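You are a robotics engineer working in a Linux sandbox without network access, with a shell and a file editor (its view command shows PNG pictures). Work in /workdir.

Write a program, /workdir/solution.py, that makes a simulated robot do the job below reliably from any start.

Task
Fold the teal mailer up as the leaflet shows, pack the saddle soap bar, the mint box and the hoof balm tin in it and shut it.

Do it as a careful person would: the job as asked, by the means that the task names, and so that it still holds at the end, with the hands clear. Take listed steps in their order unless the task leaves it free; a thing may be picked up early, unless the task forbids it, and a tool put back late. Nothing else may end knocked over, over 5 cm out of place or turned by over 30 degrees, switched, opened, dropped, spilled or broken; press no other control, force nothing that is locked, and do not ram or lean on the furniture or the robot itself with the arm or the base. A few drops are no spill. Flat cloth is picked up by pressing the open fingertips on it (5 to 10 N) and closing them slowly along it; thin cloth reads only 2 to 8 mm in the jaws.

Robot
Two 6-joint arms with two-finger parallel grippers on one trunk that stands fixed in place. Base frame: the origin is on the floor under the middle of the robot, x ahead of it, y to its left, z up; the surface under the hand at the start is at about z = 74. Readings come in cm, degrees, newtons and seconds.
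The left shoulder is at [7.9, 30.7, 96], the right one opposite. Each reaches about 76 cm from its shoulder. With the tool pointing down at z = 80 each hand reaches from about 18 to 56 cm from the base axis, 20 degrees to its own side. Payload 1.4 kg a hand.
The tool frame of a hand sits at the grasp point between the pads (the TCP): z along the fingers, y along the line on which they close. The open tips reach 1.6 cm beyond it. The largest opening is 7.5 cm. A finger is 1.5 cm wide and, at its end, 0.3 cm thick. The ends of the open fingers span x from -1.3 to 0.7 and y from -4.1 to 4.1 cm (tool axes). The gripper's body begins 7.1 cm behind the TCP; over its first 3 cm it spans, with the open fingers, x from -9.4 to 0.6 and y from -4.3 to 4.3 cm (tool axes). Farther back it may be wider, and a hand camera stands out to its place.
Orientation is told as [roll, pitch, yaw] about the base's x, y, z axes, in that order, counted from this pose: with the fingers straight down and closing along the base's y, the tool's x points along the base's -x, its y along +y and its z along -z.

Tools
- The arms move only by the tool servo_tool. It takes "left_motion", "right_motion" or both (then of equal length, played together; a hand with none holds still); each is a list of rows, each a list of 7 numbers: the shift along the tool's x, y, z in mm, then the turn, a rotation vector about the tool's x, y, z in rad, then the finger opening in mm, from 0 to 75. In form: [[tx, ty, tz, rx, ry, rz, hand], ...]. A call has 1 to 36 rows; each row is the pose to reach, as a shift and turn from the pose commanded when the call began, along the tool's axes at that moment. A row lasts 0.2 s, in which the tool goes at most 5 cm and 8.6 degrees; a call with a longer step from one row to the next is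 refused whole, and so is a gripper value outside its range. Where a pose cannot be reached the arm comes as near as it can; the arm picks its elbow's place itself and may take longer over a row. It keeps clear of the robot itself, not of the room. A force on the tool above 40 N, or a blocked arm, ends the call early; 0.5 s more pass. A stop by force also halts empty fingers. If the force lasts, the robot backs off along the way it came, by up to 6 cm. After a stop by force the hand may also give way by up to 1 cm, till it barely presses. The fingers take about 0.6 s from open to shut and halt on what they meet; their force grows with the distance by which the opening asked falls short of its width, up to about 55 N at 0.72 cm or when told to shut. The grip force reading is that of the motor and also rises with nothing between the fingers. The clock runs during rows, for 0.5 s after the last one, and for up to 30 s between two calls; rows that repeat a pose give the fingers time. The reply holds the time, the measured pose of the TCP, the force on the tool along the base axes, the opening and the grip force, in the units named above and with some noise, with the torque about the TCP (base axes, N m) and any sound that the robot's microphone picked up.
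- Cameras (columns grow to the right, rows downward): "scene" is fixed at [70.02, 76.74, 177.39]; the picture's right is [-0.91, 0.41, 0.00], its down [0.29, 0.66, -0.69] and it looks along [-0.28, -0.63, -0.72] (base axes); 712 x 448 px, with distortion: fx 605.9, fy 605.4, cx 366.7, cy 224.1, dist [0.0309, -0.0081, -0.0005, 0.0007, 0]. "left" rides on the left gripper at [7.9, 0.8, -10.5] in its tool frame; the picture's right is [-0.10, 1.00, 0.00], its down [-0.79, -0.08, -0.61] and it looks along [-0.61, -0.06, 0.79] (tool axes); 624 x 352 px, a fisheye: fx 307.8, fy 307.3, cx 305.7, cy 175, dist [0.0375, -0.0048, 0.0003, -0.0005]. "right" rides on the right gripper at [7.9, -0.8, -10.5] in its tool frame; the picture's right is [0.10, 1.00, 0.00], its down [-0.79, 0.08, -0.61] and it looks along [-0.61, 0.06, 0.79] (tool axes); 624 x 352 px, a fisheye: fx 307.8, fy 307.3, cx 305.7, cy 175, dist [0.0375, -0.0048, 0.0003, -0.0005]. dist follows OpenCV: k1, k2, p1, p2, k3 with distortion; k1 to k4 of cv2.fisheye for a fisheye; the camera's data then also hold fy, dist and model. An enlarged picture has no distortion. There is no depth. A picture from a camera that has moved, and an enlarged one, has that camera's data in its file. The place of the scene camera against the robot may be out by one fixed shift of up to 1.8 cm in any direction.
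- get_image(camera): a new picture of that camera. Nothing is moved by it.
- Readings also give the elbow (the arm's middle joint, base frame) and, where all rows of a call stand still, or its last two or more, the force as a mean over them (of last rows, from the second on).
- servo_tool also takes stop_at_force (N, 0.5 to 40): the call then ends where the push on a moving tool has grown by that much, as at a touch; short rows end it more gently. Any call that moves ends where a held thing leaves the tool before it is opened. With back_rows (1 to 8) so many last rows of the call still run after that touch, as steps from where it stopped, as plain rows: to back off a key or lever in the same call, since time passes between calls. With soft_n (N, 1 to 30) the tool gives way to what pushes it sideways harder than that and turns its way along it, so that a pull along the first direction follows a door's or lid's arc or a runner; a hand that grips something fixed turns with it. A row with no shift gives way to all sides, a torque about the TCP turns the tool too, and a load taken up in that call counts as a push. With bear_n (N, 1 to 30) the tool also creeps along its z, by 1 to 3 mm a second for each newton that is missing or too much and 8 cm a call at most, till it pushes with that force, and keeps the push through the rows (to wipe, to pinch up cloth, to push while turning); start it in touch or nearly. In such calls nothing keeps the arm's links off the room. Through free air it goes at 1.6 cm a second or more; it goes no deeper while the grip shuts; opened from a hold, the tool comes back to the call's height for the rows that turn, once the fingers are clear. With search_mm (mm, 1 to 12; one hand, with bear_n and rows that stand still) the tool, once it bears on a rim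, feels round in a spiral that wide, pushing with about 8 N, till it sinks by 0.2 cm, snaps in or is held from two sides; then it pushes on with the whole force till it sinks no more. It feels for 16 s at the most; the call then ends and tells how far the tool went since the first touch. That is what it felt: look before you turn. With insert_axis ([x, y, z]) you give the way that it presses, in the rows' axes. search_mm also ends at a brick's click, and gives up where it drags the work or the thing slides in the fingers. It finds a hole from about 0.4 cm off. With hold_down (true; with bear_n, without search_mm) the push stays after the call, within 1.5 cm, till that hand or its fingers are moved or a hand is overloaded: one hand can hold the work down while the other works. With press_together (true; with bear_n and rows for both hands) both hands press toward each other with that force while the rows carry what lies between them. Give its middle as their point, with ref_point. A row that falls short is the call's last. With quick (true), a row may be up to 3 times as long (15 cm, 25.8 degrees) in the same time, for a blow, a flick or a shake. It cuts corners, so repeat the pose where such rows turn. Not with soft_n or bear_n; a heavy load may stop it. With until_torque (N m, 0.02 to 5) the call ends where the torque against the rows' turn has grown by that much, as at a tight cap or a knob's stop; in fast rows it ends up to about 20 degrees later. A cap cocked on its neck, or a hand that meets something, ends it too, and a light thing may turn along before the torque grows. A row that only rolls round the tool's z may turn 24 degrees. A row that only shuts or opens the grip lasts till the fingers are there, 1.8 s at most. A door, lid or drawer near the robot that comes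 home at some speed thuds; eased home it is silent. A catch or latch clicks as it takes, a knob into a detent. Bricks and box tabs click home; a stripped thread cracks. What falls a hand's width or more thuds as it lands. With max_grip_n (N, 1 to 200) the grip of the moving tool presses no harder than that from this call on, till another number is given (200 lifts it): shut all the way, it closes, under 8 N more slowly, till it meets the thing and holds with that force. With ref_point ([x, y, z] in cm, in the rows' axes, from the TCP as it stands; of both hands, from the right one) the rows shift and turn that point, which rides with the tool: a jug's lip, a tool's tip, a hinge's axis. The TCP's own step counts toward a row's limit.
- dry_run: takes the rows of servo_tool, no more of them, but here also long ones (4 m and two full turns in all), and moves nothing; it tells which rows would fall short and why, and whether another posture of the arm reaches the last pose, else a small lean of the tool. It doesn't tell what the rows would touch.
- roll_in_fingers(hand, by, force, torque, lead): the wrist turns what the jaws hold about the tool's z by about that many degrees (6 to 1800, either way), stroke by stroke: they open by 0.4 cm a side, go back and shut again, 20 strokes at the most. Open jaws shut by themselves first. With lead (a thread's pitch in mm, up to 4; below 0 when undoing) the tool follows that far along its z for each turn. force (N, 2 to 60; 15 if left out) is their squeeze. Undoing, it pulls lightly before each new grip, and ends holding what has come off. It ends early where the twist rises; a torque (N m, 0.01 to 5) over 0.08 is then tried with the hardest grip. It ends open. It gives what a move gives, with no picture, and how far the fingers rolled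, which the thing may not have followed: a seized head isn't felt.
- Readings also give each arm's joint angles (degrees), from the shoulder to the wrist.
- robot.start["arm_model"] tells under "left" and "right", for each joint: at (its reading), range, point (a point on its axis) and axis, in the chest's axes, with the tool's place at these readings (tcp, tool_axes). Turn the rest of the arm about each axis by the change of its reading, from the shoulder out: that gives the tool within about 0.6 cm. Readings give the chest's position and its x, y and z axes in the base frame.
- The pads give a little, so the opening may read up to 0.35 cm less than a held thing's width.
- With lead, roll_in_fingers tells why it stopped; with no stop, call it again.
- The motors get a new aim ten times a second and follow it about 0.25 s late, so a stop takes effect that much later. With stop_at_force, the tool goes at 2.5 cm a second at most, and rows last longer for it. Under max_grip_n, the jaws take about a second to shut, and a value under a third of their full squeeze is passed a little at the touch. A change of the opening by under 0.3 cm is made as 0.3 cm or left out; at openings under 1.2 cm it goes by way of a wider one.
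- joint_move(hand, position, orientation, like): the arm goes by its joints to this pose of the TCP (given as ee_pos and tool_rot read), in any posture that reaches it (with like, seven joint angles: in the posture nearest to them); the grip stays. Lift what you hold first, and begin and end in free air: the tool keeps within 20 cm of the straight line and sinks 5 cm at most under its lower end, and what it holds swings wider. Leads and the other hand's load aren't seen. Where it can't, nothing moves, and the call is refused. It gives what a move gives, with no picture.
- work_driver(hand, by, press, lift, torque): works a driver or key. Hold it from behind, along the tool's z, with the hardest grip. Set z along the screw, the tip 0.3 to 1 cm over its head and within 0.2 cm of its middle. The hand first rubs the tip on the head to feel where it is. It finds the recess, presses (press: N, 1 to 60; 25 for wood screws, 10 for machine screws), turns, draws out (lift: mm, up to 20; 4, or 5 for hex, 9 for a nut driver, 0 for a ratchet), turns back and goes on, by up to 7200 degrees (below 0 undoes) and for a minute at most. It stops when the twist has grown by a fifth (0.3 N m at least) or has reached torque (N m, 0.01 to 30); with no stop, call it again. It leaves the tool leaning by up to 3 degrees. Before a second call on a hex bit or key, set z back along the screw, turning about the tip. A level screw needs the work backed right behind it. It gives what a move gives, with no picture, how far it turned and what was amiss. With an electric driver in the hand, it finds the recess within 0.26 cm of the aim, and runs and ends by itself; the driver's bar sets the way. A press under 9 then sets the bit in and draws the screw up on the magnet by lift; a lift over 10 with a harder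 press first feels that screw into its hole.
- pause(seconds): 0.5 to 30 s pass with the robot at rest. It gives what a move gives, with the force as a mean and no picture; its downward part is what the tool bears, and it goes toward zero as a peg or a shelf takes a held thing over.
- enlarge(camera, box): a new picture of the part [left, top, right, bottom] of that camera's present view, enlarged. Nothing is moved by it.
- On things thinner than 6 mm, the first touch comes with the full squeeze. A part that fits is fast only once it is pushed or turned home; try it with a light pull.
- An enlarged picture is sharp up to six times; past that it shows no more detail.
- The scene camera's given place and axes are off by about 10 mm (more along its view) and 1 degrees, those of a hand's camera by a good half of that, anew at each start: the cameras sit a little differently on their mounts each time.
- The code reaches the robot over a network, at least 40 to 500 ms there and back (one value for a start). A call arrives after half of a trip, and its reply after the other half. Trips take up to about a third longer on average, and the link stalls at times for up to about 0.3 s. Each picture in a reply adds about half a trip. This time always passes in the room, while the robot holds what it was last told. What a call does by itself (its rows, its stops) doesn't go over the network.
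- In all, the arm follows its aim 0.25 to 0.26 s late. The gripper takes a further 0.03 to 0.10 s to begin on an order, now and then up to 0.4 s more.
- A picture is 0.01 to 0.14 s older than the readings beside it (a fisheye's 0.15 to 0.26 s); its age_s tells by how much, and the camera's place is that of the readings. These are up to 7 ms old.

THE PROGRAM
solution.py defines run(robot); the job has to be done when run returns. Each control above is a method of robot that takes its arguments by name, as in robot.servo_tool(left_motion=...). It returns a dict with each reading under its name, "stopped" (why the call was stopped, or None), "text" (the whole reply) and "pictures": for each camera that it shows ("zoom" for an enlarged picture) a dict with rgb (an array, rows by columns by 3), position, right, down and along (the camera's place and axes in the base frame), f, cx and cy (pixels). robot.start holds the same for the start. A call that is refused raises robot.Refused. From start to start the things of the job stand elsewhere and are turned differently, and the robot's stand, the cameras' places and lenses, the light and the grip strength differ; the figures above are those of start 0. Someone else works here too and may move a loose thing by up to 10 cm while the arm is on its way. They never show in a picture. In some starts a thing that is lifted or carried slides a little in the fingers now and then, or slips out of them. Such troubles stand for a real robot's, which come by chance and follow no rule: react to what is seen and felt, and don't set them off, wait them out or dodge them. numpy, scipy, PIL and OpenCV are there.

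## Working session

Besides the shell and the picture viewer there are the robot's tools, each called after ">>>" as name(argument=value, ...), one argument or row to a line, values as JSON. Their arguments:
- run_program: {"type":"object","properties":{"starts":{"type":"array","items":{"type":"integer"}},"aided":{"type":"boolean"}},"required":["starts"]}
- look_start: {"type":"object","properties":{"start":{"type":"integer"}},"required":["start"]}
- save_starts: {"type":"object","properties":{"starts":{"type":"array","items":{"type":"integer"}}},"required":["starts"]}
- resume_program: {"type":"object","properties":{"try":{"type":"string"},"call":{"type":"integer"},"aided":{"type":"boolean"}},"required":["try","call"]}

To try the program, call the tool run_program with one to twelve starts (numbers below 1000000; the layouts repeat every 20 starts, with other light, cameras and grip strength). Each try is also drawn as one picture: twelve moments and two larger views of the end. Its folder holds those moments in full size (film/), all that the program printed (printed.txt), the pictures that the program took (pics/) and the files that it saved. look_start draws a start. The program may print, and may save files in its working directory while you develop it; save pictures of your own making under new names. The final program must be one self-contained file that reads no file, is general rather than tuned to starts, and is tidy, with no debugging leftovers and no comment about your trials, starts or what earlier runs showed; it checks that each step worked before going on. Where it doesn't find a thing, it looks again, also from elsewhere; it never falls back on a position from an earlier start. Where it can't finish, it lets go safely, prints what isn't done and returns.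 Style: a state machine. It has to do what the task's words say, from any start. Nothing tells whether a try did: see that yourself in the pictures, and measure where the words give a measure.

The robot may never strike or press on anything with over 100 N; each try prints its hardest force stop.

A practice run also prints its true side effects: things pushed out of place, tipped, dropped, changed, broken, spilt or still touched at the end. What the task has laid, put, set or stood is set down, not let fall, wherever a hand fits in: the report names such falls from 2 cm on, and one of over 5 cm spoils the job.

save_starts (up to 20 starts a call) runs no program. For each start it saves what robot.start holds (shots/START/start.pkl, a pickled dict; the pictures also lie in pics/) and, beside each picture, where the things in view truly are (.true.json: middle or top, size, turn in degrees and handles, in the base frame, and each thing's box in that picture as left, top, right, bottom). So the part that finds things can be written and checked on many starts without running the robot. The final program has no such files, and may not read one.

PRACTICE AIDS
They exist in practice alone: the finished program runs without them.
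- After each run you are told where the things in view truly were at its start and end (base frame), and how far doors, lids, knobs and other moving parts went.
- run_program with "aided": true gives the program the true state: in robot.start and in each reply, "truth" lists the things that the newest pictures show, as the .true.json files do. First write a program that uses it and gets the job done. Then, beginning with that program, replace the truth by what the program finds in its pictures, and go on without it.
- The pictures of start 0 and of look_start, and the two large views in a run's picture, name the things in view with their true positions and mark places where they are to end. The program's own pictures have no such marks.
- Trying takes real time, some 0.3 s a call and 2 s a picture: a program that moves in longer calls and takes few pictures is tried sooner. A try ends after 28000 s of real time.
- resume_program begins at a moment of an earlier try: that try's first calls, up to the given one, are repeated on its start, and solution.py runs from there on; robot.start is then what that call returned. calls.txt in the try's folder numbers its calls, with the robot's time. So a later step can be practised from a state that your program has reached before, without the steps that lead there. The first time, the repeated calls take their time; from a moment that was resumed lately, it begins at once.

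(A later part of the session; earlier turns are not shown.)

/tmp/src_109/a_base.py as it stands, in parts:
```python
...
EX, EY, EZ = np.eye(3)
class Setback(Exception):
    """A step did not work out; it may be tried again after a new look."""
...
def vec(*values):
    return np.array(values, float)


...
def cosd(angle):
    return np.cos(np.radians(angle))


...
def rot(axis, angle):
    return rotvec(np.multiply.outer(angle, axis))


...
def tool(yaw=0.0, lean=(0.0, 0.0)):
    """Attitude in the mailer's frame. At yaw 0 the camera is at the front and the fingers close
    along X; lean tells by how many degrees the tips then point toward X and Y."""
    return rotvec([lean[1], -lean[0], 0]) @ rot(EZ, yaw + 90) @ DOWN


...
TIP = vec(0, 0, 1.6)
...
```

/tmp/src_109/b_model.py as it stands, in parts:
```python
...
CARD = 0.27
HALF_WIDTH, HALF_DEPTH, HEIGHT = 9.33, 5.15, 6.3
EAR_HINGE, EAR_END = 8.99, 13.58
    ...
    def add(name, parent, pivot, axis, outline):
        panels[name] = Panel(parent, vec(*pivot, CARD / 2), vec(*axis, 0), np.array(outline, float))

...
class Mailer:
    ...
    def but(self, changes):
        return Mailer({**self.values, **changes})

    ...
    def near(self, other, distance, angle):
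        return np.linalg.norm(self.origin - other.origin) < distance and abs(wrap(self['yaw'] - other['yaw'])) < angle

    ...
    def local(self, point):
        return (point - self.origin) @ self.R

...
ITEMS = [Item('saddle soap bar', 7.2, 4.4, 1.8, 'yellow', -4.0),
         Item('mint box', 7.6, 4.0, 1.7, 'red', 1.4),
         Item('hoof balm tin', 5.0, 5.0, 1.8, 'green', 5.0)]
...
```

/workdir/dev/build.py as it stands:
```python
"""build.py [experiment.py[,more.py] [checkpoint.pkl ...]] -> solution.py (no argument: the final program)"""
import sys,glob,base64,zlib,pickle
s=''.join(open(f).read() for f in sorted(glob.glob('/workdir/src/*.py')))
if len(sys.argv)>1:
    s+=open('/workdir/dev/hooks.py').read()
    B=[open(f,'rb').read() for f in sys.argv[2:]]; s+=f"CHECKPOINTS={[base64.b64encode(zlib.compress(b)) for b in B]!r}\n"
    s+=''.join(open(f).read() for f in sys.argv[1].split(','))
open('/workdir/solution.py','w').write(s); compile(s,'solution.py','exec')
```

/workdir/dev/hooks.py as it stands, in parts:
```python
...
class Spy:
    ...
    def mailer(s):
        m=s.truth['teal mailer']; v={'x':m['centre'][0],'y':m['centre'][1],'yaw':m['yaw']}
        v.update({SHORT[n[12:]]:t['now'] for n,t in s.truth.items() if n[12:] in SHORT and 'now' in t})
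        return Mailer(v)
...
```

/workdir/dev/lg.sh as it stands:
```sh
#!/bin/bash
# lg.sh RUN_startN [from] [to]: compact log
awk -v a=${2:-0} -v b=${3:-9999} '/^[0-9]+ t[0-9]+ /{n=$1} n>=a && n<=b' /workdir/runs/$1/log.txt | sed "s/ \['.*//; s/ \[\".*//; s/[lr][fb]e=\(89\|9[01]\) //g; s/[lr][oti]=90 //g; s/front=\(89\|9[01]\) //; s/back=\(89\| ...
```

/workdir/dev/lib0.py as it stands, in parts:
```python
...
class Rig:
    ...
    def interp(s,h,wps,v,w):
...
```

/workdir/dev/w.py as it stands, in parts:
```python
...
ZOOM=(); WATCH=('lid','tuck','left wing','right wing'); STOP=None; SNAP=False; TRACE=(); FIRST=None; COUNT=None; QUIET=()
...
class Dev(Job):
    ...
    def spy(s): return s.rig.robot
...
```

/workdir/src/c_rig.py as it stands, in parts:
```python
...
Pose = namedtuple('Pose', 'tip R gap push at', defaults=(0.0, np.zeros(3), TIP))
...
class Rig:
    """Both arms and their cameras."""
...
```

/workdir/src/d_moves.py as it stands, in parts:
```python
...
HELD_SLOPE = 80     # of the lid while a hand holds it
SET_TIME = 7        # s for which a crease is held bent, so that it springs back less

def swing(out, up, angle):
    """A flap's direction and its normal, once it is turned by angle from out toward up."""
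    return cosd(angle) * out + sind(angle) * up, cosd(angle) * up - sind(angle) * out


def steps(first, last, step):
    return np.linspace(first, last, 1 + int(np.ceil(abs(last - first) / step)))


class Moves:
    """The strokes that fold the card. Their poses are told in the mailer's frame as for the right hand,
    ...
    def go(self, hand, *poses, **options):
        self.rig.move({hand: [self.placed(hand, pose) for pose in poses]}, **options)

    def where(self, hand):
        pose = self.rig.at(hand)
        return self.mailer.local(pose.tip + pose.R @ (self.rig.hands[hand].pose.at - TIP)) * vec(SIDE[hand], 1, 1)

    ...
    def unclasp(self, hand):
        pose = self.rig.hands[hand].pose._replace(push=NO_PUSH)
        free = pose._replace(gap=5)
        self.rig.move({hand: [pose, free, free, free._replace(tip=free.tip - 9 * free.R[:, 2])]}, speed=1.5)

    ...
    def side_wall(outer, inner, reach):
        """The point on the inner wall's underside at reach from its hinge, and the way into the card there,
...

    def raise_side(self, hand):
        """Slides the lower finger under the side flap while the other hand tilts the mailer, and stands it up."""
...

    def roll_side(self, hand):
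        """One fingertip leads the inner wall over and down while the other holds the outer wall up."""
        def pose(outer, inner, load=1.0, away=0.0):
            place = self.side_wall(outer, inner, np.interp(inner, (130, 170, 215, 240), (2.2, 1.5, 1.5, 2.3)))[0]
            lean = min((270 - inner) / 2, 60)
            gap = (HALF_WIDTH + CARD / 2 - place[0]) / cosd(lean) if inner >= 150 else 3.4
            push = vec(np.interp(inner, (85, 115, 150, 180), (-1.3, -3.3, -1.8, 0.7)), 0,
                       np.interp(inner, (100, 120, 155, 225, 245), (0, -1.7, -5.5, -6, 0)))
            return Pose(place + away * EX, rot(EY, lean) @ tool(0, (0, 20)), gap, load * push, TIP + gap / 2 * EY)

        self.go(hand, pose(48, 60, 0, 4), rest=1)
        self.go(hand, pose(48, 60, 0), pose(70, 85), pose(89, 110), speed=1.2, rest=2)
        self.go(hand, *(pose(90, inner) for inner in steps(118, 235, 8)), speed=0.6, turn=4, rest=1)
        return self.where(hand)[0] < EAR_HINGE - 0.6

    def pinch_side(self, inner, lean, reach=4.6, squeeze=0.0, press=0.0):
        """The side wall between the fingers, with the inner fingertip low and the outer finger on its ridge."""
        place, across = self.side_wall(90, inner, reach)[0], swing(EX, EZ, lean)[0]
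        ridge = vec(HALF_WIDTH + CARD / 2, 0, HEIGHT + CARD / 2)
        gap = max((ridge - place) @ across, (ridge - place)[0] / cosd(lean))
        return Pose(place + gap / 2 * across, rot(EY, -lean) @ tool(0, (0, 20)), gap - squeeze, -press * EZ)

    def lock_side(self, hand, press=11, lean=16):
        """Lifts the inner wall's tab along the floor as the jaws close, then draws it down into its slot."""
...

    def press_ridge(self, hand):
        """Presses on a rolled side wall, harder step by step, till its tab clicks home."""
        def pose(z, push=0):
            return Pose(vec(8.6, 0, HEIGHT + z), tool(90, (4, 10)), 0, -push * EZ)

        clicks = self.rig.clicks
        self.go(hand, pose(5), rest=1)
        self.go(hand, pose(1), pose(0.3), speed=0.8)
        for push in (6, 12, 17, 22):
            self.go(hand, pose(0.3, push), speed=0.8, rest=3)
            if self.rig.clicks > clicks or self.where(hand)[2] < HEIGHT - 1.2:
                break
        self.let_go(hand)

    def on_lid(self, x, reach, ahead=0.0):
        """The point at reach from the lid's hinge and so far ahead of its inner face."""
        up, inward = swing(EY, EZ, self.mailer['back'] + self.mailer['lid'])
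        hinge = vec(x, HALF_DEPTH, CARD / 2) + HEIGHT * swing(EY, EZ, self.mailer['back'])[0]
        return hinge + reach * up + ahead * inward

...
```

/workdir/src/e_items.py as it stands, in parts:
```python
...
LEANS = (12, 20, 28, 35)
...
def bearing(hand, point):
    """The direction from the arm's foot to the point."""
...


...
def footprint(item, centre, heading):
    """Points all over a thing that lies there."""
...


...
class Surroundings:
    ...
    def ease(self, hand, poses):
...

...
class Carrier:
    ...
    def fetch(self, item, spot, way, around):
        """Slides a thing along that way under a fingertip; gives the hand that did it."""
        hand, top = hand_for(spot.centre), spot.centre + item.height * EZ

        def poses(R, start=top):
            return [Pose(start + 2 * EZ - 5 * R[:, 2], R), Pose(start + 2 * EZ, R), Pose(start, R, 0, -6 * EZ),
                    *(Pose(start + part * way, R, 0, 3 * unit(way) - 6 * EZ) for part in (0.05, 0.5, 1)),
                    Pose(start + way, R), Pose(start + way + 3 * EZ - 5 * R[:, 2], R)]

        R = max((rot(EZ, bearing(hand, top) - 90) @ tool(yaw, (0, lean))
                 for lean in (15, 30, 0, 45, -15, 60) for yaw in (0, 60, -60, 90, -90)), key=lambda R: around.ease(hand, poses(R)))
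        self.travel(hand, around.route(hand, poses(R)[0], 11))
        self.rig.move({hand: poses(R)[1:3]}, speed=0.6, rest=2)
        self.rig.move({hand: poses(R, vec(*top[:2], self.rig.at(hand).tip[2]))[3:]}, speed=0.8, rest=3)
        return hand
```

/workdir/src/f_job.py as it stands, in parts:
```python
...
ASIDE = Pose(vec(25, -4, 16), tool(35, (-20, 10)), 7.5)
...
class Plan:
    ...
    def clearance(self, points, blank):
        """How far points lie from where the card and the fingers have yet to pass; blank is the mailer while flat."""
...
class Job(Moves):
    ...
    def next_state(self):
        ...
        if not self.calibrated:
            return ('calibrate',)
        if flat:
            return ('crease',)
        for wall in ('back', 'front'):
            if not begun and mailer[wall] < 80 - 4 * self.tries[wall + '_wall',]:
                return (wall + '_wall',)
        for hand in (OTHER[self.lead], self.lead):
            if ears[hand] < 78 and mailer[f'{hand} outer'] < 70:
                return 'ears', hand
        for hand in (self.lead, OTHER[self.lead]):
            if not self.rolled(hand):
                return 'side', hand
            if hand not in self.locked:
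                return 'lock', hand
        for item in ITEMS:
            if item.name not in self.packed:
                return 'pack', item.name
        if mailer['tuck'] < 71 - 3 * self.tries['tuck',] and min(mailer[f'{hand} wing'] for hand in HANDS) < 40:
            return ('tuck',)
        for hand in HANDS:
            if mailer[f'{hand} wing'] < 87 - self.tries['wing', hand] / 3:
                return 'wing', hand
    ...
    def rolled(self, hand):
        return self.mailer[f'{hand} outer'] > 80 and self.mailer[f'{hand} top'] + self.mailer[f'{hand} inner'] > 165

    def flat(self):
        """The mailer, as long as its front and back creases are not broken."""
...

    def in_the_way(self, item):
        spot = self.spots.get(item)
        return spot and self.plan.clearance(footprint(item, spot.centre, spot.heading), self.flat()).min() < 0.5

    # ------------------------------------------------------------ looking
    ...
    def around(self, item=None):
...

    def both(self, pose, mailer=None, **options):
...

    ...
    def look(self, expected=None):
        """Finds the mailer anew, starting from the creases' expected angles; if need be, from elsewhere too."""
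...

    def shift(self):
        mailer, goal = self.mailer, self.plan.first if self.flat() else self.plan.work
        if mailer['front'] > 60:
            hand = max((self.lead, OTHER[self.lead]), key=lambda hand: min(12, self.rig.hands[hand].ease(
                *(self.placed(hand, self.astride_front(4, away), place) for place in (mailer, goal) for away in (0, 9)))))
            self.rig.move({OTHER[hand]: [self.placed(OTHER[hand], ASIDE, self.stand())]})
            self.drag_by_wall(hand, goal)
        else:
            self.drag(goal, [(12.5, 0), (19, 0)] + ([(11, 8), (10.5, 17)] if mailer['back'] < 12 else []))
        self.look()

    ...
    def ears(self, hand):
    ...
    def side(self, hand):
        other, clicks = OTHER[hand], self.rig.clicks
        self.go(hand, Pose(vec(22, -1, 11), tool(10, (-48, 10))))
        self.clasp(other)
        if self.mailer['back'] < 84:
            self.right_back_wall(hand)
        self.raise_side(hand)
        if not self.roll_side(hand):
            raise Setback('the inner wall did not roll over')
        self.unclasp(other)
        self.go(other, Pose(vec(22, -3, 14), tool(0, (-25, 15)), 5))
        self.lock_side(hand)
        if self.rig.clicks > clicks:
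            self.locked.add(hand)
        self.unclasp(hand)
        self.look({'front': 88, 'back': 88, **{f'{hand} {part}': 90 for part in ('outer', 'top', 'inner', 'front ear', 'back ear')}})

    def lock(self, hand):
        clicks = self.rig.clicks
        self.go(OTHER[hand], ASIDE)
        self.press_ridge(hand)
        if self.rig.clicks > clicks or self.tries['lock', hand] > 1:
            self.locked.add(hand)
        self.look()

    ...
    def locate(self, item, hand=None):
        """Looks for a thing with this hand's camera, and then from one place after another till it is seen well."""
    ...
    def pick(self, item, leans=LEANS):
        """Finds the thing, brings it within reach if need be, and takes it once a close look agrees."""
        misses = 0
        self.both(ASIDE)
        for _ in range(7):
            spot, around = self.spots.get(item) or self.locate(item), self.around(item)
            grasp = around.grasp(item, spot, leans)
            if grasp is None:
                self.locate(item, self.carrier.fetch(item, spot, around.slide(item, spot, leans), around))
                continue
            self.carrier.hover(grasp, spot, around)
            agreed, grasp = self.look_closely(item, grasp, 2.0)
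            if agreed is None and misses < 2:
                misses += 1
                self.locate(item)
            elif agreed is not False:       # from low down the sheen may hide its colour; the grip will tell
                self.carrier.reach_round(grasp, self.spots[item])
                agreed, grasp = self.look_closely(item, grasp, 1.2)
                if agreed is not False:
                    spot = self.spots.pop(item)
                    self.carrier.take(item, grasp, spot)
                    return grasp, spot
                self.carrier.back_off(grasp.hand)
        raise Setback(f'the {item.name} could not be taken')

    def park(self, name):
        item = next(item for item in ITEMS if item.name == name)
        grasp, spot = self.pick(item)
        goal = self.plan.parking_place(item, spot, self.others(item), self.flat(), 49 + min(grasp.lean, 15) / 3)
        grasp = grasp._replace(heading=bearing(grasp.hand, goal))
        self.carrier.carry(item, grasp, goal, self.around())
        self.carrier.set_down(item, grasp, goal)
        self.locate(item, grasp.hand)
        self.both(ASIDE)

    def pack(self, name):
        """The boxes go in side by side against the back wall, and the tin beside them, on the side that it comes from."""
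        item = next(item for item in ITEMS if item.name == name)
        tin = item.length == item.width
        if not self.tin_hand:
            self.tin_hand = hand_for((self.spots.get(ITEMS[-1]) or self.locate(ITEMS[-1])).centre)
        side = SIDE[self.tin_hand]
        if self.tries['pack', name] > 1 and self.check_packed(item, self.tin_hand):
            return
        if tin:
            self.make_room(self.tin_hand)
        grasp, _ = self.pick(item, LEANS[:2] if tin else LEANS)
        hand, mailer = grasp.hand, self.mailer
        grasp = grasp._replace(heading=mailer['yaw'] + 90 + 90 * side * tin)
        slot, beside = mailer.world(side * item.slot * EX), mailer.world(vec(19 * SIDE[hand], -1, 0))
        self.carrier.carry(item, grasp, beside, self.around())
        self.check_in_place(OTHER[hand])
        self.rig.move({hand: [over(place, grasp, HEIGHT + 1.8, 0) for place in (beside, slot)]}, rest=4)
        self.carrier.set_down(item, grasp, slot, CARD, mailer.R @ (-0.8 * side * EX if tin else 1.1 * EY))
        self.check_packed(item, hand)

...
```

```bash
cd /workdir; export OMP_NUM_THREADS=1; python3 - <<'E'
p='src/d_moves.py'; s=open(p).read()
old=s[s.index("    def roll_side(self, hand):"):s.index("    def pinch_side(")]
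new='''    def lift_side(self, hand):
        """Sets a side wall that is already half rolled upright, with the outer fingertip."""
        def pose(outer, push=0.0, away=0.0):
            along, normal = swing(EX, EZ, outer)
            R = rot(EY, np.interp(outer, (30, 90), (66, 45))) @ tool(0, (0, 20))
            return Pose(HALF_WIDTH * EX + 4.5 * along - CARD / 2 * normal - away * R[:, 2], R, 6, push * normal, TIP - 3 * EY)

        start = np.clip(self.mailer[f'{hand} outer'] - 20, 12, 65)
        self.go(hand, pose(start, 0, 6))
        self.go(hand, pose(start), speed=1.2, rest=1)
        self.go(hand, *(pose(outer, 1.2) for outer in steps(start + 8, 90, 8)), speed=0.8, rest=2)

    def roll_side(self, hand):
        """One fingertip leads the inner wall over and down while the other holds the outer wall up."""
        def pose(outer, inner, load=1.0, away=0.0):
            place = self.side_wall(outer, inner, np.interp(inner, (130, 170, 215, 240), (2.2, 1.5, 1.5, 2.3)))[0]
            lean = min((270 - inner) / 2, 60)
            gap = (HALF_WIDTH + CARD / 2 - place[0]) / cosd(lean) if inner >= 150 else 3.4
            push = vec(np.interp(inner, (85, 115, 150, 180), (-1.3, -3.3, -1.8, 0.7)), 0,
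                       np.interp(inner, (100, 120, 155, 225, 245), (0, -1.7, -5.5, -6, 0)))
            return Pose(place + away * EX, rot(EY, lean) @ tool(0, (0, 20)), gap, load * push, TIP + gap / 2 * EY)

        if self.curl(hand) > HALF_ROLLED:
            self.lift_side(hand)
            start = min(90 + self.curl(hand), 215)
            self.go(hand, pose(90, start, 0), speed=0.5, turn=4)
        else:
            self.raise_side(hand)
            start = 118
            self.go(hand, pose(48, 60, 0, 4), rest=1)
            self.go(hand, pose(48, 60, 0), pose(70, 85), pose(89, 110), speed=1.2, rest=2)
        self.go(hand, *(pose(90, inner) for inner in steps(start, 235, 8)), speed=0.6, turn=4, rest=1)
        if self.where(hand)[0] > EAR_HINGE - 0.6:
            raise Setback('the inner wall did not roll over')

    def curl(self, hand):
        """The angle by which a side's inner wall is turned against its outer wall."""
        return self.mailer[f'{hand} top'] + self.mailer[f'{hand} inner']

'''
s=s.replace(old,new)
s=s.replace("SET_TIME = 7 ","HALF_ROLLED = 55    # degrees of curl in a side wall\nSET_TIME = 7 ")
old=s[s.index("    def press_ridge("):s.index("    def on_lid(")]
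new='''    def seat_tab(self, hand):
        """Comes astride a rolled side wall anew and draws its tab along the floor till it is over the slot."""
        wide = self.pinch_side(270, 10, squeeze=-2.5)
        self.go(hand, wide._replace(tip=wide.tip - 9 * wide.R[:, 2]))
        self.go(hand, wide, speed=1.2, rest=1)
        self.go(hand, self.pinch_side(270, 10, squeeze=0.3), speed=0.4, rest=4)
        self.go(hand, self.pinch_side(270, 6, squeeze=0.3, press=11), turn=3, rest=4)
        self.unclasp(hand)

'''+old
s=s.replace(old,new)
open(p,'w').write(s)

p='src/f_job.py'; s=open(p).read()
s=s.replace('''        self.raise_side(hand)
        if not self.roll_side(hand):
            raise Setback('the inner wall did not roll over')
''','''        self.roll_side(hand)
''')
s=s.replace('''        self.lock_side(hand)
        if self.rig.clicks > clicks:
''','''        self.lock_side(hand)
        self.tries['lock', hand] = 0
        if self.rig.clicks > clicks:
''')
s=s.replace('''        self.press_ridge(hand)
        if self.rig.clicks > clicks or self.tries['lock', hand] > 1:
            self.locked.add(hand)
''','''        if self.tries['lock', hand] > 1:
            self.seat_tab(hand)
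        if self.rig.clicks == clicks:
            self.press_ridge(hand)
        if self.rig.clicks > clicks:
            self.locked.add(hand)
''')
s=s.replace("            if hand not in self.locked:\n                return 'lock', hand","            if hand not in self.locked and self.tries['lock', hand] < 3:\n                return 'lock', hand")
s=s.replace("if ears[hand] < 78 and mailer[f'{hand} outer'] < 70:","if ears[hand] < 78 and mailer[f'{hand} outer'] < 70 and self.curl(hand) < HALF_ROLLED:")
s=s.replace("return self.mailer[f'{hand} outer'] > 80 and self.mailer[f'{hand} top'] + self.mailer[f'{hand} inner'] > 165","return self.mailer[f'{hand} outer'] > 80 and self.curl(hand) > 165")
open(p,'w').write(s)
E
cat > dev/o.py <<'E'
TRACE=('seat_tab','press_ridge','lift_side','roll_side','lock_side'); SNAP='z'; ZOOM=((9,0,4),8); COUNT=1; WATCH=('right outer','right top','right inner')
def FIRST(job):
    if job.spy.n<240: job.tries['lock','right']=1
    else: job.locked.discard('right'); job.look()
E
python3 dev/build.py dev/w.py,dev/o.py runs/113_start44/ck_236.pkl runs/113_start44/ck_281.pkl
```

```text
(no output)
```

>>> resume_program(
  try="113_start44",
  call=236,
  aided=true,
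)

```text
start 44: the program ran to its end; ended at 696 s after 16 calls; force stops 0; side effects: none; picture: runs/118_start44/film.png
truly, at the start (base frame, cm): teal mailer middle [28.5, 1.9, 74.1], turned -127.0 degrees; saddle soap bar middle [53.1, 22.9, 74.9], turned -68.0 degrees; teal mailer inside top [28.8, 1.6, 74.3], turned -127.0 degrees; mint box middle [24.1, 24.9, 74.8], turned -44.0 degrees; hoof balm tin middle [42.1, -35.9, 74.9], turned -6.0 degrees; teal mailer left wall top middle [38.1, 14.6, 74.1], turned to -0.0 degrees (shut 90.0, open 0.0); teal mailer right back ear middle [28.2, -12.0, 74.1], turned to 0.0 degrees (shut 90.0, open 0.0); teal mailer left inner wall middle [40.1, 17.3, 74.1], turned to -0.0 degrees (shut 90.0, open 0.0); teal mailer left outer wall middle [36.0, 11.9, 74.1], turned to -0.0 degrees (shut 90.0, open 0.0); teal mailer left front ear middle [28.7, 15.8, 74.1], turned to -0.0 degrees (shut 90.0, open 0.0); teal mailer back wall middle [35.1, -3.1, 74.1], turned to -0.0 degrees (shut 90.0, open 0.0); teal mailer right lid wing middle [35.3, -16.4, 74.1], turned to 0.0 degrees (shut 90.0, open 0.0); teal mailer lid middle [41.6, -8.0, 74.1], turned to -0.0 degrees (shut 90.0, open 0.0); teal mailer right outer wall middle [21.0, -8.1, 74.1], turned to -0.0 degrees (shut 90.0, open 0.0); teal mailer right wall top middle [18.9, -10.9, 74.1], turned to -0.0 degrees (shut 90.0, open 0.0); teal mailer left back ear middle [41.8, 6.0, 74.1], turned to 0.0 degrees (shut 90.0, open 0.0)
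truly, at the end (base frame, cm): teal mailer middle [38.7, 1.1, 74.1], turned -90.0 degrees; saddle soap bar middle [53.1, 22.9, 74.9], turned -68.0 degrees; teal mailer inside top [39.1, 1.1, 74.3], turned -90.0 degrees; mint box middle [24.1, 24.9, 74.8], turned -44.0 degrees; hoof balm tin middle [42.1, -35.9, 74.9], turned -6.0 degrees; teal mailer right wall top middle [38.7, -7.9, 80.5], turned to 78.1 degrees (shut 90.0, open 0.0); teal mailer left front ear middle [35.8, 9.8, 77.2], turned to 98.1 degrees (shut 90.0, open 0.0); teal mailer right lid wing middle [47.5, -9.4, 84.1], turned to 8.1 degrees (shut 90.0, open 0.0); teal mailer left lid wing middle [47.7, 11.6, 83.9], turned to 1.1 degrees (shut 90.0, open 0.0); teal mailer right front ear middle [35.8, -7.9, 77.2], turned to 89.6 degrees (shut 90.0, open 0.0); teal mailer right outer wall middle [38.7, -8.2, 77.3], turned to 89.7 degrees (shut 90.0, open 0.0); teal mailer right inner wall middle [38.7, -7.5, 77.5], turned to 101.1 degrees (shut 90.0, open 0.0); teal mailer left back ear middle [41.7, 10.0, 77.2], turned to 92.2 degrees (shut 90.0, open 0.0); teal mailer right back ear middle [41.7, -7.9, 77.2], turned to 89.5 degrees (shut 90.0, open 0.0); teal mailer left outer wall middle [38.8, 13.6, 74.2], turned to 0.4 degrees (shut 90.0, open 0.0); teal mailer left wall top middle [38.8, 17.1, 74.2], turned to 0.2 degrees (shut 90.0, open 0.0)
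truly, parts that move: teal mailer left wall top turns from 90 (shut) to 0 (open) degrees: -0 at the start, -0 to 0.4 on the way, 0.2 at the end; teal mailer right back ear turns from 90 (shut) to 0 (open) degrees: 0 at the start, -71.6 to 149.4 on the way, 89.5 at the end; teal mailer left inner wall turns from 90 (shut) to 0 (open) degrees: -0 at the start, -0 to 0.2 on the way, 0.1 at the end; teal mailer left outer wall turns from 90 (shut) to 0 (open) degrees: -0 at the start, -0 to 4.5 on the way, 0.4 at the end; teal mailer left front ear turns from 90 (shut) to 0 (open) degrees: -0 at the start, -35.5 to 169.7 on the way, 98.1 at the end; teal mailer back wall turns from 90 (shut) to 0 (open) degrees: -0 at the start, -0.2 to 159.1 on the way, 88.1 at the end; teal mailer right lid wing turns from 90 (shut) to 0 (open) degrees: 0 at the start, 0 to 25.8 on the way, 8.1 at the end; teal mailer lid turns from 90 (shut) to 0 (open) degrees: -0 at the start, -85.9 to 2.7 on the way, -44.5 at the end
```

```bash
cd /workdir; cat runs/118_start44/log.txt | cut -c1-160 | sed 's/  */ /g' 
```

```text
236 t668 lock right
 238 seat_tab r tip=[ 7.7 -2.8 10.5] e=[-0.2 0.3 0.2] dR=[0. 0. 1.] g=4.24
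 M(38.6,0.4,74.1,-90) rt=70 ri=108 ro=90
 240 seat_tab r tip=[9.1 0.2 2.3] e=[-0.3 0.2 0.3] dR=[0. 0. 0.] g=4.24
 M(38.6,0.4,74.1,-90) ri=108 ro=90 rt=70
 ! 242 stopped in row 5 (right hand): the held thing left the tool; the commanded pose is now the measured one ['stopped in row 5 (right hand): the held thing
 243 seat_tab r tip=[9. 0.3 2.1] e=[-0.4 0.3 0.1] dR=[0. 1. 0.] g=1.36
 M(38.6,0.6,74.1,-90) ri=102 ro=90 rt=78
 ! 245 stopped in row 6 (right hand): the held thing left the tool; the commanded pose is now the measured one ['heard: click', 'stopped in row 6 (right hand)
 246 seat_tab r tip=[8.3 0.2 1.7] e=[-0.9 0.2 -0.2] dR=[-0. 3. 0.] g=0.88
 M(38.7,1.1,74.2,-90) ri=102 ro=90 rt=78
 248 unclasp r tip=[ 8.3 -2.8 10.4] e=[-0.1 0.2 0.1] dR=[ 1. -0. -0.] g=5.00
 M(38.7,1.1,74.1,-90) rt=78 ri=101 ro=90
 saw a0.83 M(39.6,0.6,-91) front=88 back=89 lid=-46 lfe=99 lbe=94 li=5 rfe=90 rbe=90 rw=8 ro=92 rt=93 ri=90 | [ 0.09 -0.05 0.2 ] rt+15 ri-11
```

>>> resume_program(
  try="113_start44",
  call=281,
  aided=true,
)

```text
start 44: the program ran to its end; ended at 864 s after 31 calls; force stops 0; side effects: none; picture: runs/119_start44/film.png
truly, at the start (base frame, cm): teal mailer middle [28.5, 1.9, 74.1], turned -127.0 degrees; saddle soap bar middle [53.1, 22.9, 74.9], turned -68.0 degrees; teal mailer inside top [28.8, 1.6, 74.3], turned -127.0 degrees; mint box middle [24.1, 24.9, 74.8], turned -44.0 degrees; hoof balm tin middle [42.1, -35.9, 74.9], turned -6.0 degrees; teal mailer left wall top middle [38.1, 14.6, 74.1], turned to -0.0 degrees (shut 90.0, open 0.0); teal mailer right back ear middle [28.2, -12.0, 74.1], turned to 0.0 degrees (shut 90.0, open 0.0); teal mailer left inner wall middle [40.1, 17.3, 74.1], turned to -0.0 degrees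 (shut 90.0, open 0.0); teal mailer left outer wall middle [36.0, 11.9, 74.1], turned to -0.0 degrees (shut 90.0, open 0.0); teal mailer left front ear middle [28.7, 15.8, 74.1], turned to -0.0 degrees (shut 90.0, open 0.0); teal mailer back wall middle [35.1, -3.1, 74.1], turned to -0.0 degrees (shut 90.0, open 0.0); teal mailer right lid wing middle [35.3, -16.4, 74.1], turned to 0.0 degrees (shut 90.0, open 0.0); teal mailer lid middle [41.6, -8.0, 74.1], turned to -0.0 degrees (shut 90.0, open 0.0); teal mailer right outer wall middle [21.0, -8.1, 74.1], turned to -0.0 degrees (shut 90.0, open 0.0); teal mailer right wall top middle [18.9, -10.9, 74.1], turned to -0.0 degrees (shut 90.0, open 0.0); teal mailer left back ear middle [41.8, 6.0, 74.1], turned to 0.0 degrees (shut 90.0, open 0.0)
truly, at the end (base frame, cm): teal mailer middle [40.4, -0.1, 74.1], turned -91.0 degrees; saddle soap bar middle [53.1, 22.9, 74.9], turned -68.0 degrees; teal mailer inside top [40.8, -0.1, 74.3], turned -91.0 degrees; mint box middle [24.1, 24.9, 74.8], turned -44.0 degrees; hoof balm tin middle [42.1, -35.9, 74.9], turned -6.0 degrees; teal mailer left wall top middle [40.6, 8.9, 80.5], turned to 88.4 degrees (shut 90.0, open 0.0); teal mailer right wall top middle [40.2, -9.1, 80.5], turned to 79.6 degrees (shut 90.0, open 0.0); teal mailer right front ear middle [37.3, -9.1, 77.2], turned to 89.5 degrees (shut 90.0, open 0.0); teal mailer right lid wing middle [48.9, -10.8, 84.1], turned to 8.1 degrees (shut 90.0, open 0.0); teal mailer left outer wall middle [40.6, 9.2, 77.3], turned to 89.6 degrees (shut 90.0, open 0.0); teal mailer right outer wall middle [40.2, -9.5, 77.3], turned to 89.6 degrees (shut 90.0, open 0.0); teal mailer left inner wall middle [40.6, 8.5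, 77.4], turned to 90.9 degrees (shut 90.0, open 0.0); teal mailer right inner wall middle [40.2, -8.8, 77.5], turned to 99.6 degrees (shut 90.0, open 0.0); teal mailer left lid wing middle [49.5, 10.2, 83.9], turned to 1.0 degrees (shut 90.0, open 0.0); teal mailer front wall middle [35.2, 0.0, 77.3], turned to 89.8 degrees (shut 90.0, open 0.0); teal mailer lid middle [49.3, -0.3, 83.9], turned to -45.8 degrees (shut 90.0, open 0.0)
truly, parts that move: teal mailer left wall top turns from 90 (shut) to 0 (open) degrees: -0 at the start, -0 to 99.2 on the way, 88.4 at the end; teal mailer right back ear turns from 90 (shut) to 0 (open) degrees: 0 at the start, 0 to 90 on the way, 89.5 at the end; teal mailer left inner wall turns from 90 (shut) to 0 (open) degrees: -0 at the start, -0 to 101.4 on the way, 90.9 at the end; teal mailer left outer wall turns from 90 (shut) to 0 (open) degrees: -0 at the start, -0 to 90.5 on the way, 89.6 at the end; teal mailer left front ear turns from 90 (shut) to 0 (open) degrees: -0 at the start, -0 to 98.1 on the way, 89.4 at the end; teal mailer back wall turns from 90 (shut) to 0 (open) degrees: -0 at the start, -0 to 89 on the way, 89 at the end; teal mailer right lid wing turns from 90 (shut) to 0 (open) degrees: 0 at the start, 0 to 8.1 on the way, 8.1 at the end; teal mailer lid turns from 90 (shut) to 0 (open) degrees: -0 at the start, -45.8 to -0 on the way, -45.8 at the end
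```

```bash
cd /workdir; cat runs/119_start44/log.txt | cut -c1-160 | sed 's/  */ /g' 
```

```text
 saw a0.81 M(40.2,-0.9,-92) front=88 back=89 lid=-46 lfe=91 lbe=90 lo=91 lt=90 li=90 rfe=75 rbe=86 rw=9 ro=53 rt=75 ri=39 | [ 0.03 -0.22 0.48] rfe-15 rt+21 ri
284 t801 side right
 290 lift_side r tip=[17.3 -3.3 6.7] e=[ 0.3 -1.3 -0.8] dR=[-3. -2. 1.] g=6.00
 M(39.9,-0.2,74.1,-90) rt=54 ri=62 ro=50
 292 lift_side r tip=[12.2 -0.2 4.8] e=[ 0.3 -0.2 -0.2] dR=[-1. -1. -0.] g=6.00
 M(39.9,-0.3,74.2,-90) rt=54 ri=62 ro=50
 294 lift_side r tip=[7.4 0.1 6.7] e=[0.1 0.1 0.1] dR=[ 0. -0. 0.] g=6.00
 M(39.9,-0.3,74.1,-90) rt=54 ri=62 ro=88
 296 roll_side r tip=[8.7 0.2 5.6] e=[0.3 0.2 0.1] dR=[ 1. -0. 0.] g=2.60
 M(39.9,-0.2,74.2,-90) rt=57 ri=62 ro=83
 298 roll_side r tip=[ 8.8 -0.2 3.9] e=[ 0.4 -0.2 -0.5] dR=[-0. -2. 1.] g=2.28
 M(39.9,-0.2,74.2,-90) rt=72 ro=88 ri=89
 302 lock_side r tip=[8.3 0. 2.9] e=[-0.1 0. -0. ] dR=[ 0. 0. -0.] g=4.00
 M(40.1,-0.3,74.1,-89) ri=82 ro=88 rt=74
 ! 304 stopped in row 8 (right hand): the held thing left the tool; the commanded pose is now the measured one ['heard: click', 'stopped in row 8 (right hand)
 305 lock_side r tip=[9.2 0.1 2.2] e=[-0.4 0.1 0. ] dR=[0. 1. 0.] g=1.84
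 M(40.4,-0.2,74.1,-90) ri=101 ro=90 rt=80
 307 lock_side r tip=[ 8.7 -0.1 1.9] e=[-0.3 -0.1 0.1] dR=[-0. 1. 1.] g=0.88
 M(40.4,-0.1,74.4,-91) ri=101 ro=90 rt=80
 saw a0.75 M(41.2,-0.6,-92) front=89 back=90 lid=-47 lfe=91 lbe=90 lo=91 lt=90 li=90 rfe=90 rbe=90 rw=8 ro=90 rt=90 ri=90 | [ 0.06 -0.1 0.25] rt+10 ri-10
```

```bash
cd /workdir; export OMP_NUM_THREADS=1; grep -n "^Item\|^ITEMS\|^Spot" -A4 src/b_model.py | head -20; python3 - <<'E'
p='src/f_job.py'; s=open(p).read()
def rep(a,b):
    global s
    assert s.count(a)==1,(s.count(a),a)
    s=s.replace(a,b)
rep('''        return spot and self.plan.clearance(footprint(item, spot.centre, spot.heading), self.flat()).min() < 0.5
''','''        return not spot or self.plan.clearance(footprint(item, spot.centre, spot.heading), self.flat()).min() < 0.5

    def at_work_place(self):
        return self.mailer.near(self.plan.work, 5, 20)
''')
rep('''    def shift(self):
        mailer, goal = self.mailer, self.plan.first if self.flat() else self.plan.work
        if mailer['front'] > 60:
''','''    def shift(self, goal=None):
        mailer, goal = self.mailer, goal or (self.plan.first if self.flat() else self.plan.work)
        if mailer['front'] > 60:
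''')
rep('''            grasp = around.grasp(item, spot, leans)
            if grasp is None:
''','''            grasp, (x, y, _) = around.grasp(item, spot, leans), self.mailer.local(spot.centre)
            if grasp is None and self.mailer['front'] > 60 and self.at_work_place() and abs(x) < 19 and 3 < y < 28:
                self.shift(self.mailer.but({'y': self.mailer['y'] + np.copysign(np.clip(22 - abs(x), 8, 16), x)}))
                self.both(ASIDE)
                continue
            if grasp is None:
''')
rep('''        """Finds the thing, brings it within reach if need be, and takes it once a close look agrees."""''',
'''        """Finds the thing and takes it once a close look agrees. If no grip fits, the mailer's lid is first
        drawn from over it, or else it is slid within reach."""''')
rep('''        item = next(item for item in ITEMS if item.name == name)
        grasp, spot = self.pick(item)
        goal = self.plan''','''        item = next(item for item in ITEMS if item.name == name)
        if item not in self.spots:
            self.locate(item)
        if self.in_the_way(item):
            self.set_aside(item, *self.pick(item))

    def set_aside(self, item, grasp, spot):
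        goal = self.plan''')
rep('''        grasp, _ = self.pick(item, LEANS[:2] if tin else LEANS)
''','''        grasp, spot = self.pick(item, LEANS[:2] if tin else LEANS)
        if not self.at_work_place():
            return self.set_aside(item, grasp, spot)
''')
open(p,'w').write(s)
p='src/e_items.py'; s=open(p).read()
rep('''        R = max((rot(EZ, bearing(hand, top) - 90) @ tool(yaw, (0, lean))
                 for lean in (15, 30, 0, 45, -15, 60) for yaw in (0, 60, -60, 90, -90)), key=lambda R: around.ease(hand, poses(R)))
''','''        R = max((rot(EZ, bearing(hand, top) - 90 + swerve) @ tool(yaw, (0, lean)) for swerve in (0, 45, -45)
                 for lean in (15, 30, 0, 45, -15, 60) for yaw in (0, 60, -60, 90, -90)), key=lambda R: around.ease(hand, poses(R)))
''')
open(p,'w').write(s)
E
dev/lg.sh 113_start40 0 400 | cut -c1-150 | head -60
```

```text
437:Item = namedtuple('Item', 'name length width height colour slot')
438:Spot = namedtuple('Spot', 'centre heading fit')
439:ITEMS = [Item('saddle soap bar', 7.2, 4.4, 1.8, 'yellow', -4.0),
440-         Item('mint box', 7.6, 4.0, 1.7, 'red', 1.4),
441-         Item('hoof balm tin', 5.0, 5.0, 1.8, 'green', 5.0)]
442-
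443-
0 t0 survey
 cal 7 of 10 M(23.4,-10.0,-130) off [ 0.08 -0.35 -2.58]
 find soap [63.5 6.75] 32 f0.82 err [ 0.8 -1.95]
 find mint [43. 11.05] 120 f0.86 err [ 0.9 -1.35]
 find balm [ 25. -45.15] 0 f0.81 err [-1. -0.75]
 places M(38.5,0.0,-90) M(38.5,4.0,-90) right
16 t24 park saddle soap bar
 find soap [54.6 13.75] 32 f0.91 err [ 1.3 -1.55]
 find soap [54.9 13.85] 31 f0.92 err [ 1.6 -1.45]
 find soap [54.85 13.65] 30 f0.94 err [ 1.55 -1.65]
 ! 29 stopped in row 1 (left hand): the held thing left the tool
park saddle soap bar - stopped in row 1 (left hand): the held thing left the tool
31 t69 look
 saw a0.84 M(23.5,-10.1,-130) | [ 0.08 -0.04 -0.01] 
34 t74 park mint box
 find mint [43.2 11.05] 120 f0.91 err [ 1.1 -1.35]
 find mint [43.35 11.05] 120 f0.91 err [ 1.25 -1.35]
 find mint [51.4 23.25] 172 f0.91 err [ 1.5 -1.65]
48 t108 shift
 saw a0.90 M(36.7,-1.7,-98) | [ 0.23 -0.55 0.06] 
59 t138 shift
 saw a0.86 M(38.4,-0.3,-92) | [ 0.28 -0.76 0.52] 
66 t158 calibrate
 cal 18 of 18 M(38.3,-0.7,-92) off [ 0.35 -1.54 -2.34]
 saw a0.87 M(38.4,-0.7,-92) | [ 0.03 -0.01 -0.09] 
109 t239 crease
 saw a0.92 M(38.6,-0.1,-94) front=19 back=36 lfe=4 rw=9 | [ 0.13 -0.08 -0.03] 
138 t316 shift
 saw a0.90 M(38.8,3.5,-91) front=21 back=34 lfe=4 li=3 rw=8 | [ 0.24 -0.04 -0.65] 
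145 t337 back_wall
 saw a0.95 M(39.1,2.8,-94) front=20 back=87 lid=-40 lfe=5 lbe=-38 li=3 rfe=4 rbe=-39 rw=7 | [ 0.2 -0.02 -0.94] 
162 t391 front_wall
 saw a0.94 M(39.4,2.8,-94) front=85 back=87 lid=-42 lfe=-9 lbe=-37 lt=3 li=3 rfe=-9 rbe=-38 rw=7 | [ 0.29 -0. 0.05] 
175 t437 ears left
 saw a0.85 M(39.9,2.7,-95) front=85 back=80 lid=-43 lfe=97 lbe=97 rfe=-9 rbe=-37 rw=7 ro=-3 ri=4 | [ 0.29 -0.18 -0.28] 
195 t500 shift
 saw a0.87 M(39.4,3.7,-90) front=85 back=79 lid=-44 lfe=97 lbe=97 rfe=-9 rbe=-34 rw=6 ri=4 | [ 0.36 -0.06 -0.1 ] 
205 t524 ears right
 saw a0.86 M(39.8,3.8,-90) front=86 back=66 lid=-45 lfe=98 lbe=97 rfe=97 rw=5 ri=3 | [ 0.33 -0.01 -0.69] 
225 t588 side right
 ! 231 stopped in row 8 (right hand): the arm was blocked []
side right - stopped in row 8 (right hand): the arm was blocked
232 t612 look
 saw a0.87 M(40.2,3.7,-90) front=86 back=68 lid=-45 lfe=98 lbe=97 li=4 rfe=97 rw=5 ri=3 | [ 0.4 -0.12 -0.47] 
235 t618 side right
 ! 258 stopped in row 8 (right hand): the held thing left the tool
 ! 260 None
 saw a0.83 M(40.8,4.1,-89) front=88 lid=-45 lfe=99 lbe=97 li=4 rw=5 | [ 0.33 -0.12 -0.16]
264 t698 shift
 saw a0.82 M(39.0,3.8,-91) lid=-45 lfe=98 lbe=98 li=5 rw=6 | [ 0.35 0.01 -0.21]
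274 t722 side left
 ! 294 stopped in row 8 (left hand): the held thing left the tool
 saw a0.82 M(39.5,3.4,-92) lid=-45 lfe=92 lo=92 rw=5 | [ 0.36 -0.02 -0.39] lt+13 li-12
300 t794 lock left
 ! 304 None
 saw a0.81 M(39.4,3.4,-92) lid=-46 lfe=92 lo=92 rw=5 | [ 0.29 -0.01 -0.37]
308 t813 pack saddle soap bar
 find soap [53.1 14.75] 22 f0.55 err [ 1.2 -2.05]
 find soap [53.1 14.75] 22 f0.55 err [ 1.2 -2.05]
 find soap [53.2 14.55] 22 f0.62 err [ 1.3 -2.25]
```

```bash
cd /workdir; export OMP_NUM_THREADS=1; sed -n '226,233p' runs/113_start40/calls.txt | cut -c1-220; cat > dev/o.py <<'E'
TRACE=('right_back_wall','clasp'); SNAP='z'; ZOOM=((6,3,5),20); COUNT=1; WATCH=('back','lid')
def FIRST(job):
    global TRACE, COUNT
    if job.spy.n>300: TRACE=(); COUNT=3
    else:
        def stop(self,hand): raise SystemExit
        Moves.roll_side=stop
E
python3 dev/build.py dev/w.py,dev/o.py runs/113_start40/ck_225.pkl runs/113_start40/ck_308.pkl
```

```text
226 596.8 s servo_tool
227 599.7 s servo_tool
228 603.4 s servo_tool
229 605.0 s servo_tool
230 607.4 s servo_tool
231 609.5 s servo_tool
232 612.1 s servo_tool
233 617.6 s servo_tool
```

>>> resume_program(
  try="113_start40",
  call=225,
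  aided=true,
)

```text
start 40: the program ran to its end; ended at 653 s after 32 calls; force stops 0; side effects: none; picture: runs/120_start40/film.png
truly, at the start (base frame, cm): teal mailer middle [23.3, -9.7, 74.1], turned -127.0 degrees; saddle soap bar middle [62.7, 8.7, 74.9], turned -147.0 degrees; teal mailer inside top [23.6, -10.0, 74.3], turned -127.0 degrees; mint box middle [42.1, 12.4, 74.8], turned 122.0 degrees; hoof balm tin middle [26.0, -44.4, 74.9], turned 56.0 degrees; teal mailer left inner wall middle [35.0, 5.7, 74.1], turned to -0.0 degrees (shut 90.0, open 0.0); teal mailer lid middle [36.4, -19.7, 74.1], turned to -0.0 degrees (shut 90.0, open 0.0); teal mailer left wall top middle [33.0, 3.0, 74.1], turned to -0.0 degrees (shut 90.0, open 0.0); teal mailer right lid wing middle [30.1, -28.0, 74.1], turned to 0.0 degrees (shut 90.0, open 0.0); teal mailer left outer wall middle [30.9, 0.2, 74.1], turned to -0.0 degrees (shut 90.0, open 0.0); teal mailer back wall middle [29.9, -14.7, 74.1], turned to -0.0 degrees (shut 90.0, open 0.0); teal mailer left front ear middle [23.6, 4.2, 74.1], turned to -0.0 degrees (shut 90.0, open 0.0); teal mailer right back ear middle [23.0, -23.6, 74.1], turned to 0.0 degrees (shut 90.0, open 0.0); teal mailer tuck flap middle [42.6, -24.4, 74.1], turned to -0.0 degrees (shut 90.0, open 0.0); teal mailer left back ear middle [36.6, -5.7, 74.1], turned to 0.0 degrees (shut 90.0, open 0.0); teal mailer left lid wing middle [42.8, -11.3, 74.1], turned to 0.0 degrees (shut 90.0, open 0.0)
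truly, at the end (base frame, cm): teal mailer middle [39.7, -5.5, 74.1], turned -87.0 degrees; saddle soap bar middle [56.8, 34.0, 74.9], turned -176.0 degrees; teal mailer inside top [40.1, -5.4, 74.3], turned -87.0 degrees; mint box middle [49.9, 24.9, 74.8], turned 174.0 degrees; hoof balm tin middle [26.0, -44.4, 74.9], turned 56.0 degrees; teal mailer right inner wall middle [40.8, -24.8, 74.3], turned to -0.0 degrees (shut 90.0, open 0.0); teal mailer left inner wall middle [38.6, 13.9, 74.2], turned to 0.2 degrees (shut 90.0, open 0.0); teal mailer right wall top middle [40.6, -21.4, 74.2], turned to 0.1 degrees (shut 90.0, open 0.0); teal mailer left wall top middle [38.8, 10.5, 74.2], turned to 0.3 degrees (shut 90.0, open 0.0); teal mailer right front ear middle [37.1, -14.5, 77.3], turned to 93.5 degrees (shut 90.0, open 0.0); teal mailer left front ear middle [36.1, 3.1, 77.3], turned to 95.7 degrees (shut 90.0, open 0.0); teal mailer right outer wall middle [40.4, -17.9, 74.2], turned to 0.7 degrees (shut 90.0, open 0.0); teal mailer left outer wall middle [39.0, 7.0, 74.2], turned to 0.1 degrees (shut 90.0, open 0.0); teal mailer right back ear middle [44.5, -14.3, 77.8], turned to 88.3 degrees (shut 90.0, open 0.0); teal mailer left back ear middle [43.5, 3.6, 77.8], turned to 94.8 degrees (shut 90.0, open 0.0); mailer leaflet middle [58.2, -38.3, 87.3], turned -137.0 degrees
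truly, parts that move: teal mailer left inner wall turns from 90 (shut) to 0 (open) degrees: -0 at the start, -0 to 0.2 on the way, 0.2 at the end; teal mailer lid turns from 90 (shut) to 0 (open) degrees: -0 at the start, -85.5 to 2.8 on the way, -42.8 at the end; teal mailer left wall top turns from 90 (shut) to 0 (open) degrees: -0 at the start, -0 to 0.4 on the way, 0.3 at the end; teal mailer right lid wing turns from 90 (shut) to 0 (open) degrees: 0 at the start, 0 to 23.9 on the way, 6.6 at the end; teal mailer left outer wall turns from 90 (shut) to 0 (open) degrees: -0 at the start, -0 to 3.2 on the way, 0.1 at the end; teal mailer back wall turns from 90 (shut) to 0 (open) degrees: -0 at the start, -0.2 to 158.6 on the way, 66.4 at the end; teal mailer left front ear turns from 90 (shut) to 0 (open) degrees: -0 at the start, -22 to 166 on the way, 95.7 at the end; teal mailer right back ear turns from 90 (shut) to 0 (open) degrees: 0 at the start, -69.8 to 153.8 on the way, 88.3 at the end
```

```bash
cd /workdir; cat runs/120_start40/log.txt | cut -c1-160 | sed 's/  */ /g' 
```

```text
225 t588 park saddle soap bar
 find soap [53.25 14.7 ] 22 f0.62 err [ 1.35 -2.1 ]
 231 clasp r tip=[ 8.4 -5.4 10.7] e=[-0.1 -0.3 -0.1] dR=[-1. -0. -0.] g=4.00
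 M(39.1,5.3,74.1,-87) back=65
 233 clasp r tip=[ 4.1 -5.1 3.1] e=[0.1 0.1 0.1] dR=[ 0. -0. -1.] g=2.00
 M(39.1,5.3,74.1,-87) back=65 lid=-43
 235 shut r tip=[ 4.1 -5. 3.1] e=[0.1 0.1 0.1] dR=[ 0. -0. -1.] g=0.22
 M(39.5,5.3,74.2,-88) back=66 lid=-43
 237 clasp r tip=[ 4.1 -5.1 3. ] e=[ 0.1 0.1 -0. ] dR=[ 0. -0. -1.] g=0.22
 M(39.5,5.3,74.1,-88) back=66 lid=-43
 saw a0.88 M(39.8,-7.1,-89) front=86 back=67 lid=-45 lfe=98 lbe=96 li=3 rfe=98 rbe=90 rw=6 ri=3 | [-0.25 -0.04 -0.06] 
 find soap [53.25 14.6 ] 22 f0.90 err [ 1.35 -2.2 ]
 find soap [53.1 14.45] 22 f0.89 err [ 1.2 -2.35]
 find soap [58.75 31.3 ] 1 f0.88 err [ 1.95 -2.7 ]
```

```bash
cd /workdir; export OMP_NUM_THREADS=1; cat > dev/o.py <<'E'
TRACE=('right_back_wall',); SNAP='z'; ZOOM=((10,3,5),20); COUNT=1; WATCH=('back','lid')
def FIRST(job):
    job.tries['park','saddle soap bar']=9
    def stop(self,hand): raise SystemExit
    Moves.roll_side=stop
    _send=Rig.send
    def send(self,aims,options):
        try: return _send(self,aims,options)
        finally:
            r=self.reply; print('      q',r['right_joint angles'],'F',r['right_contact_force'],'aim',self.hands['right'].aim.tip.round(1),'at',r['right_ee_pos'], r['stopped'])
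    Rig.send=send
E
python3 dev/build.py dev/w.py,dev/o.py runs/113_start40/ck_225.pkl
```

```text
(no output)
```

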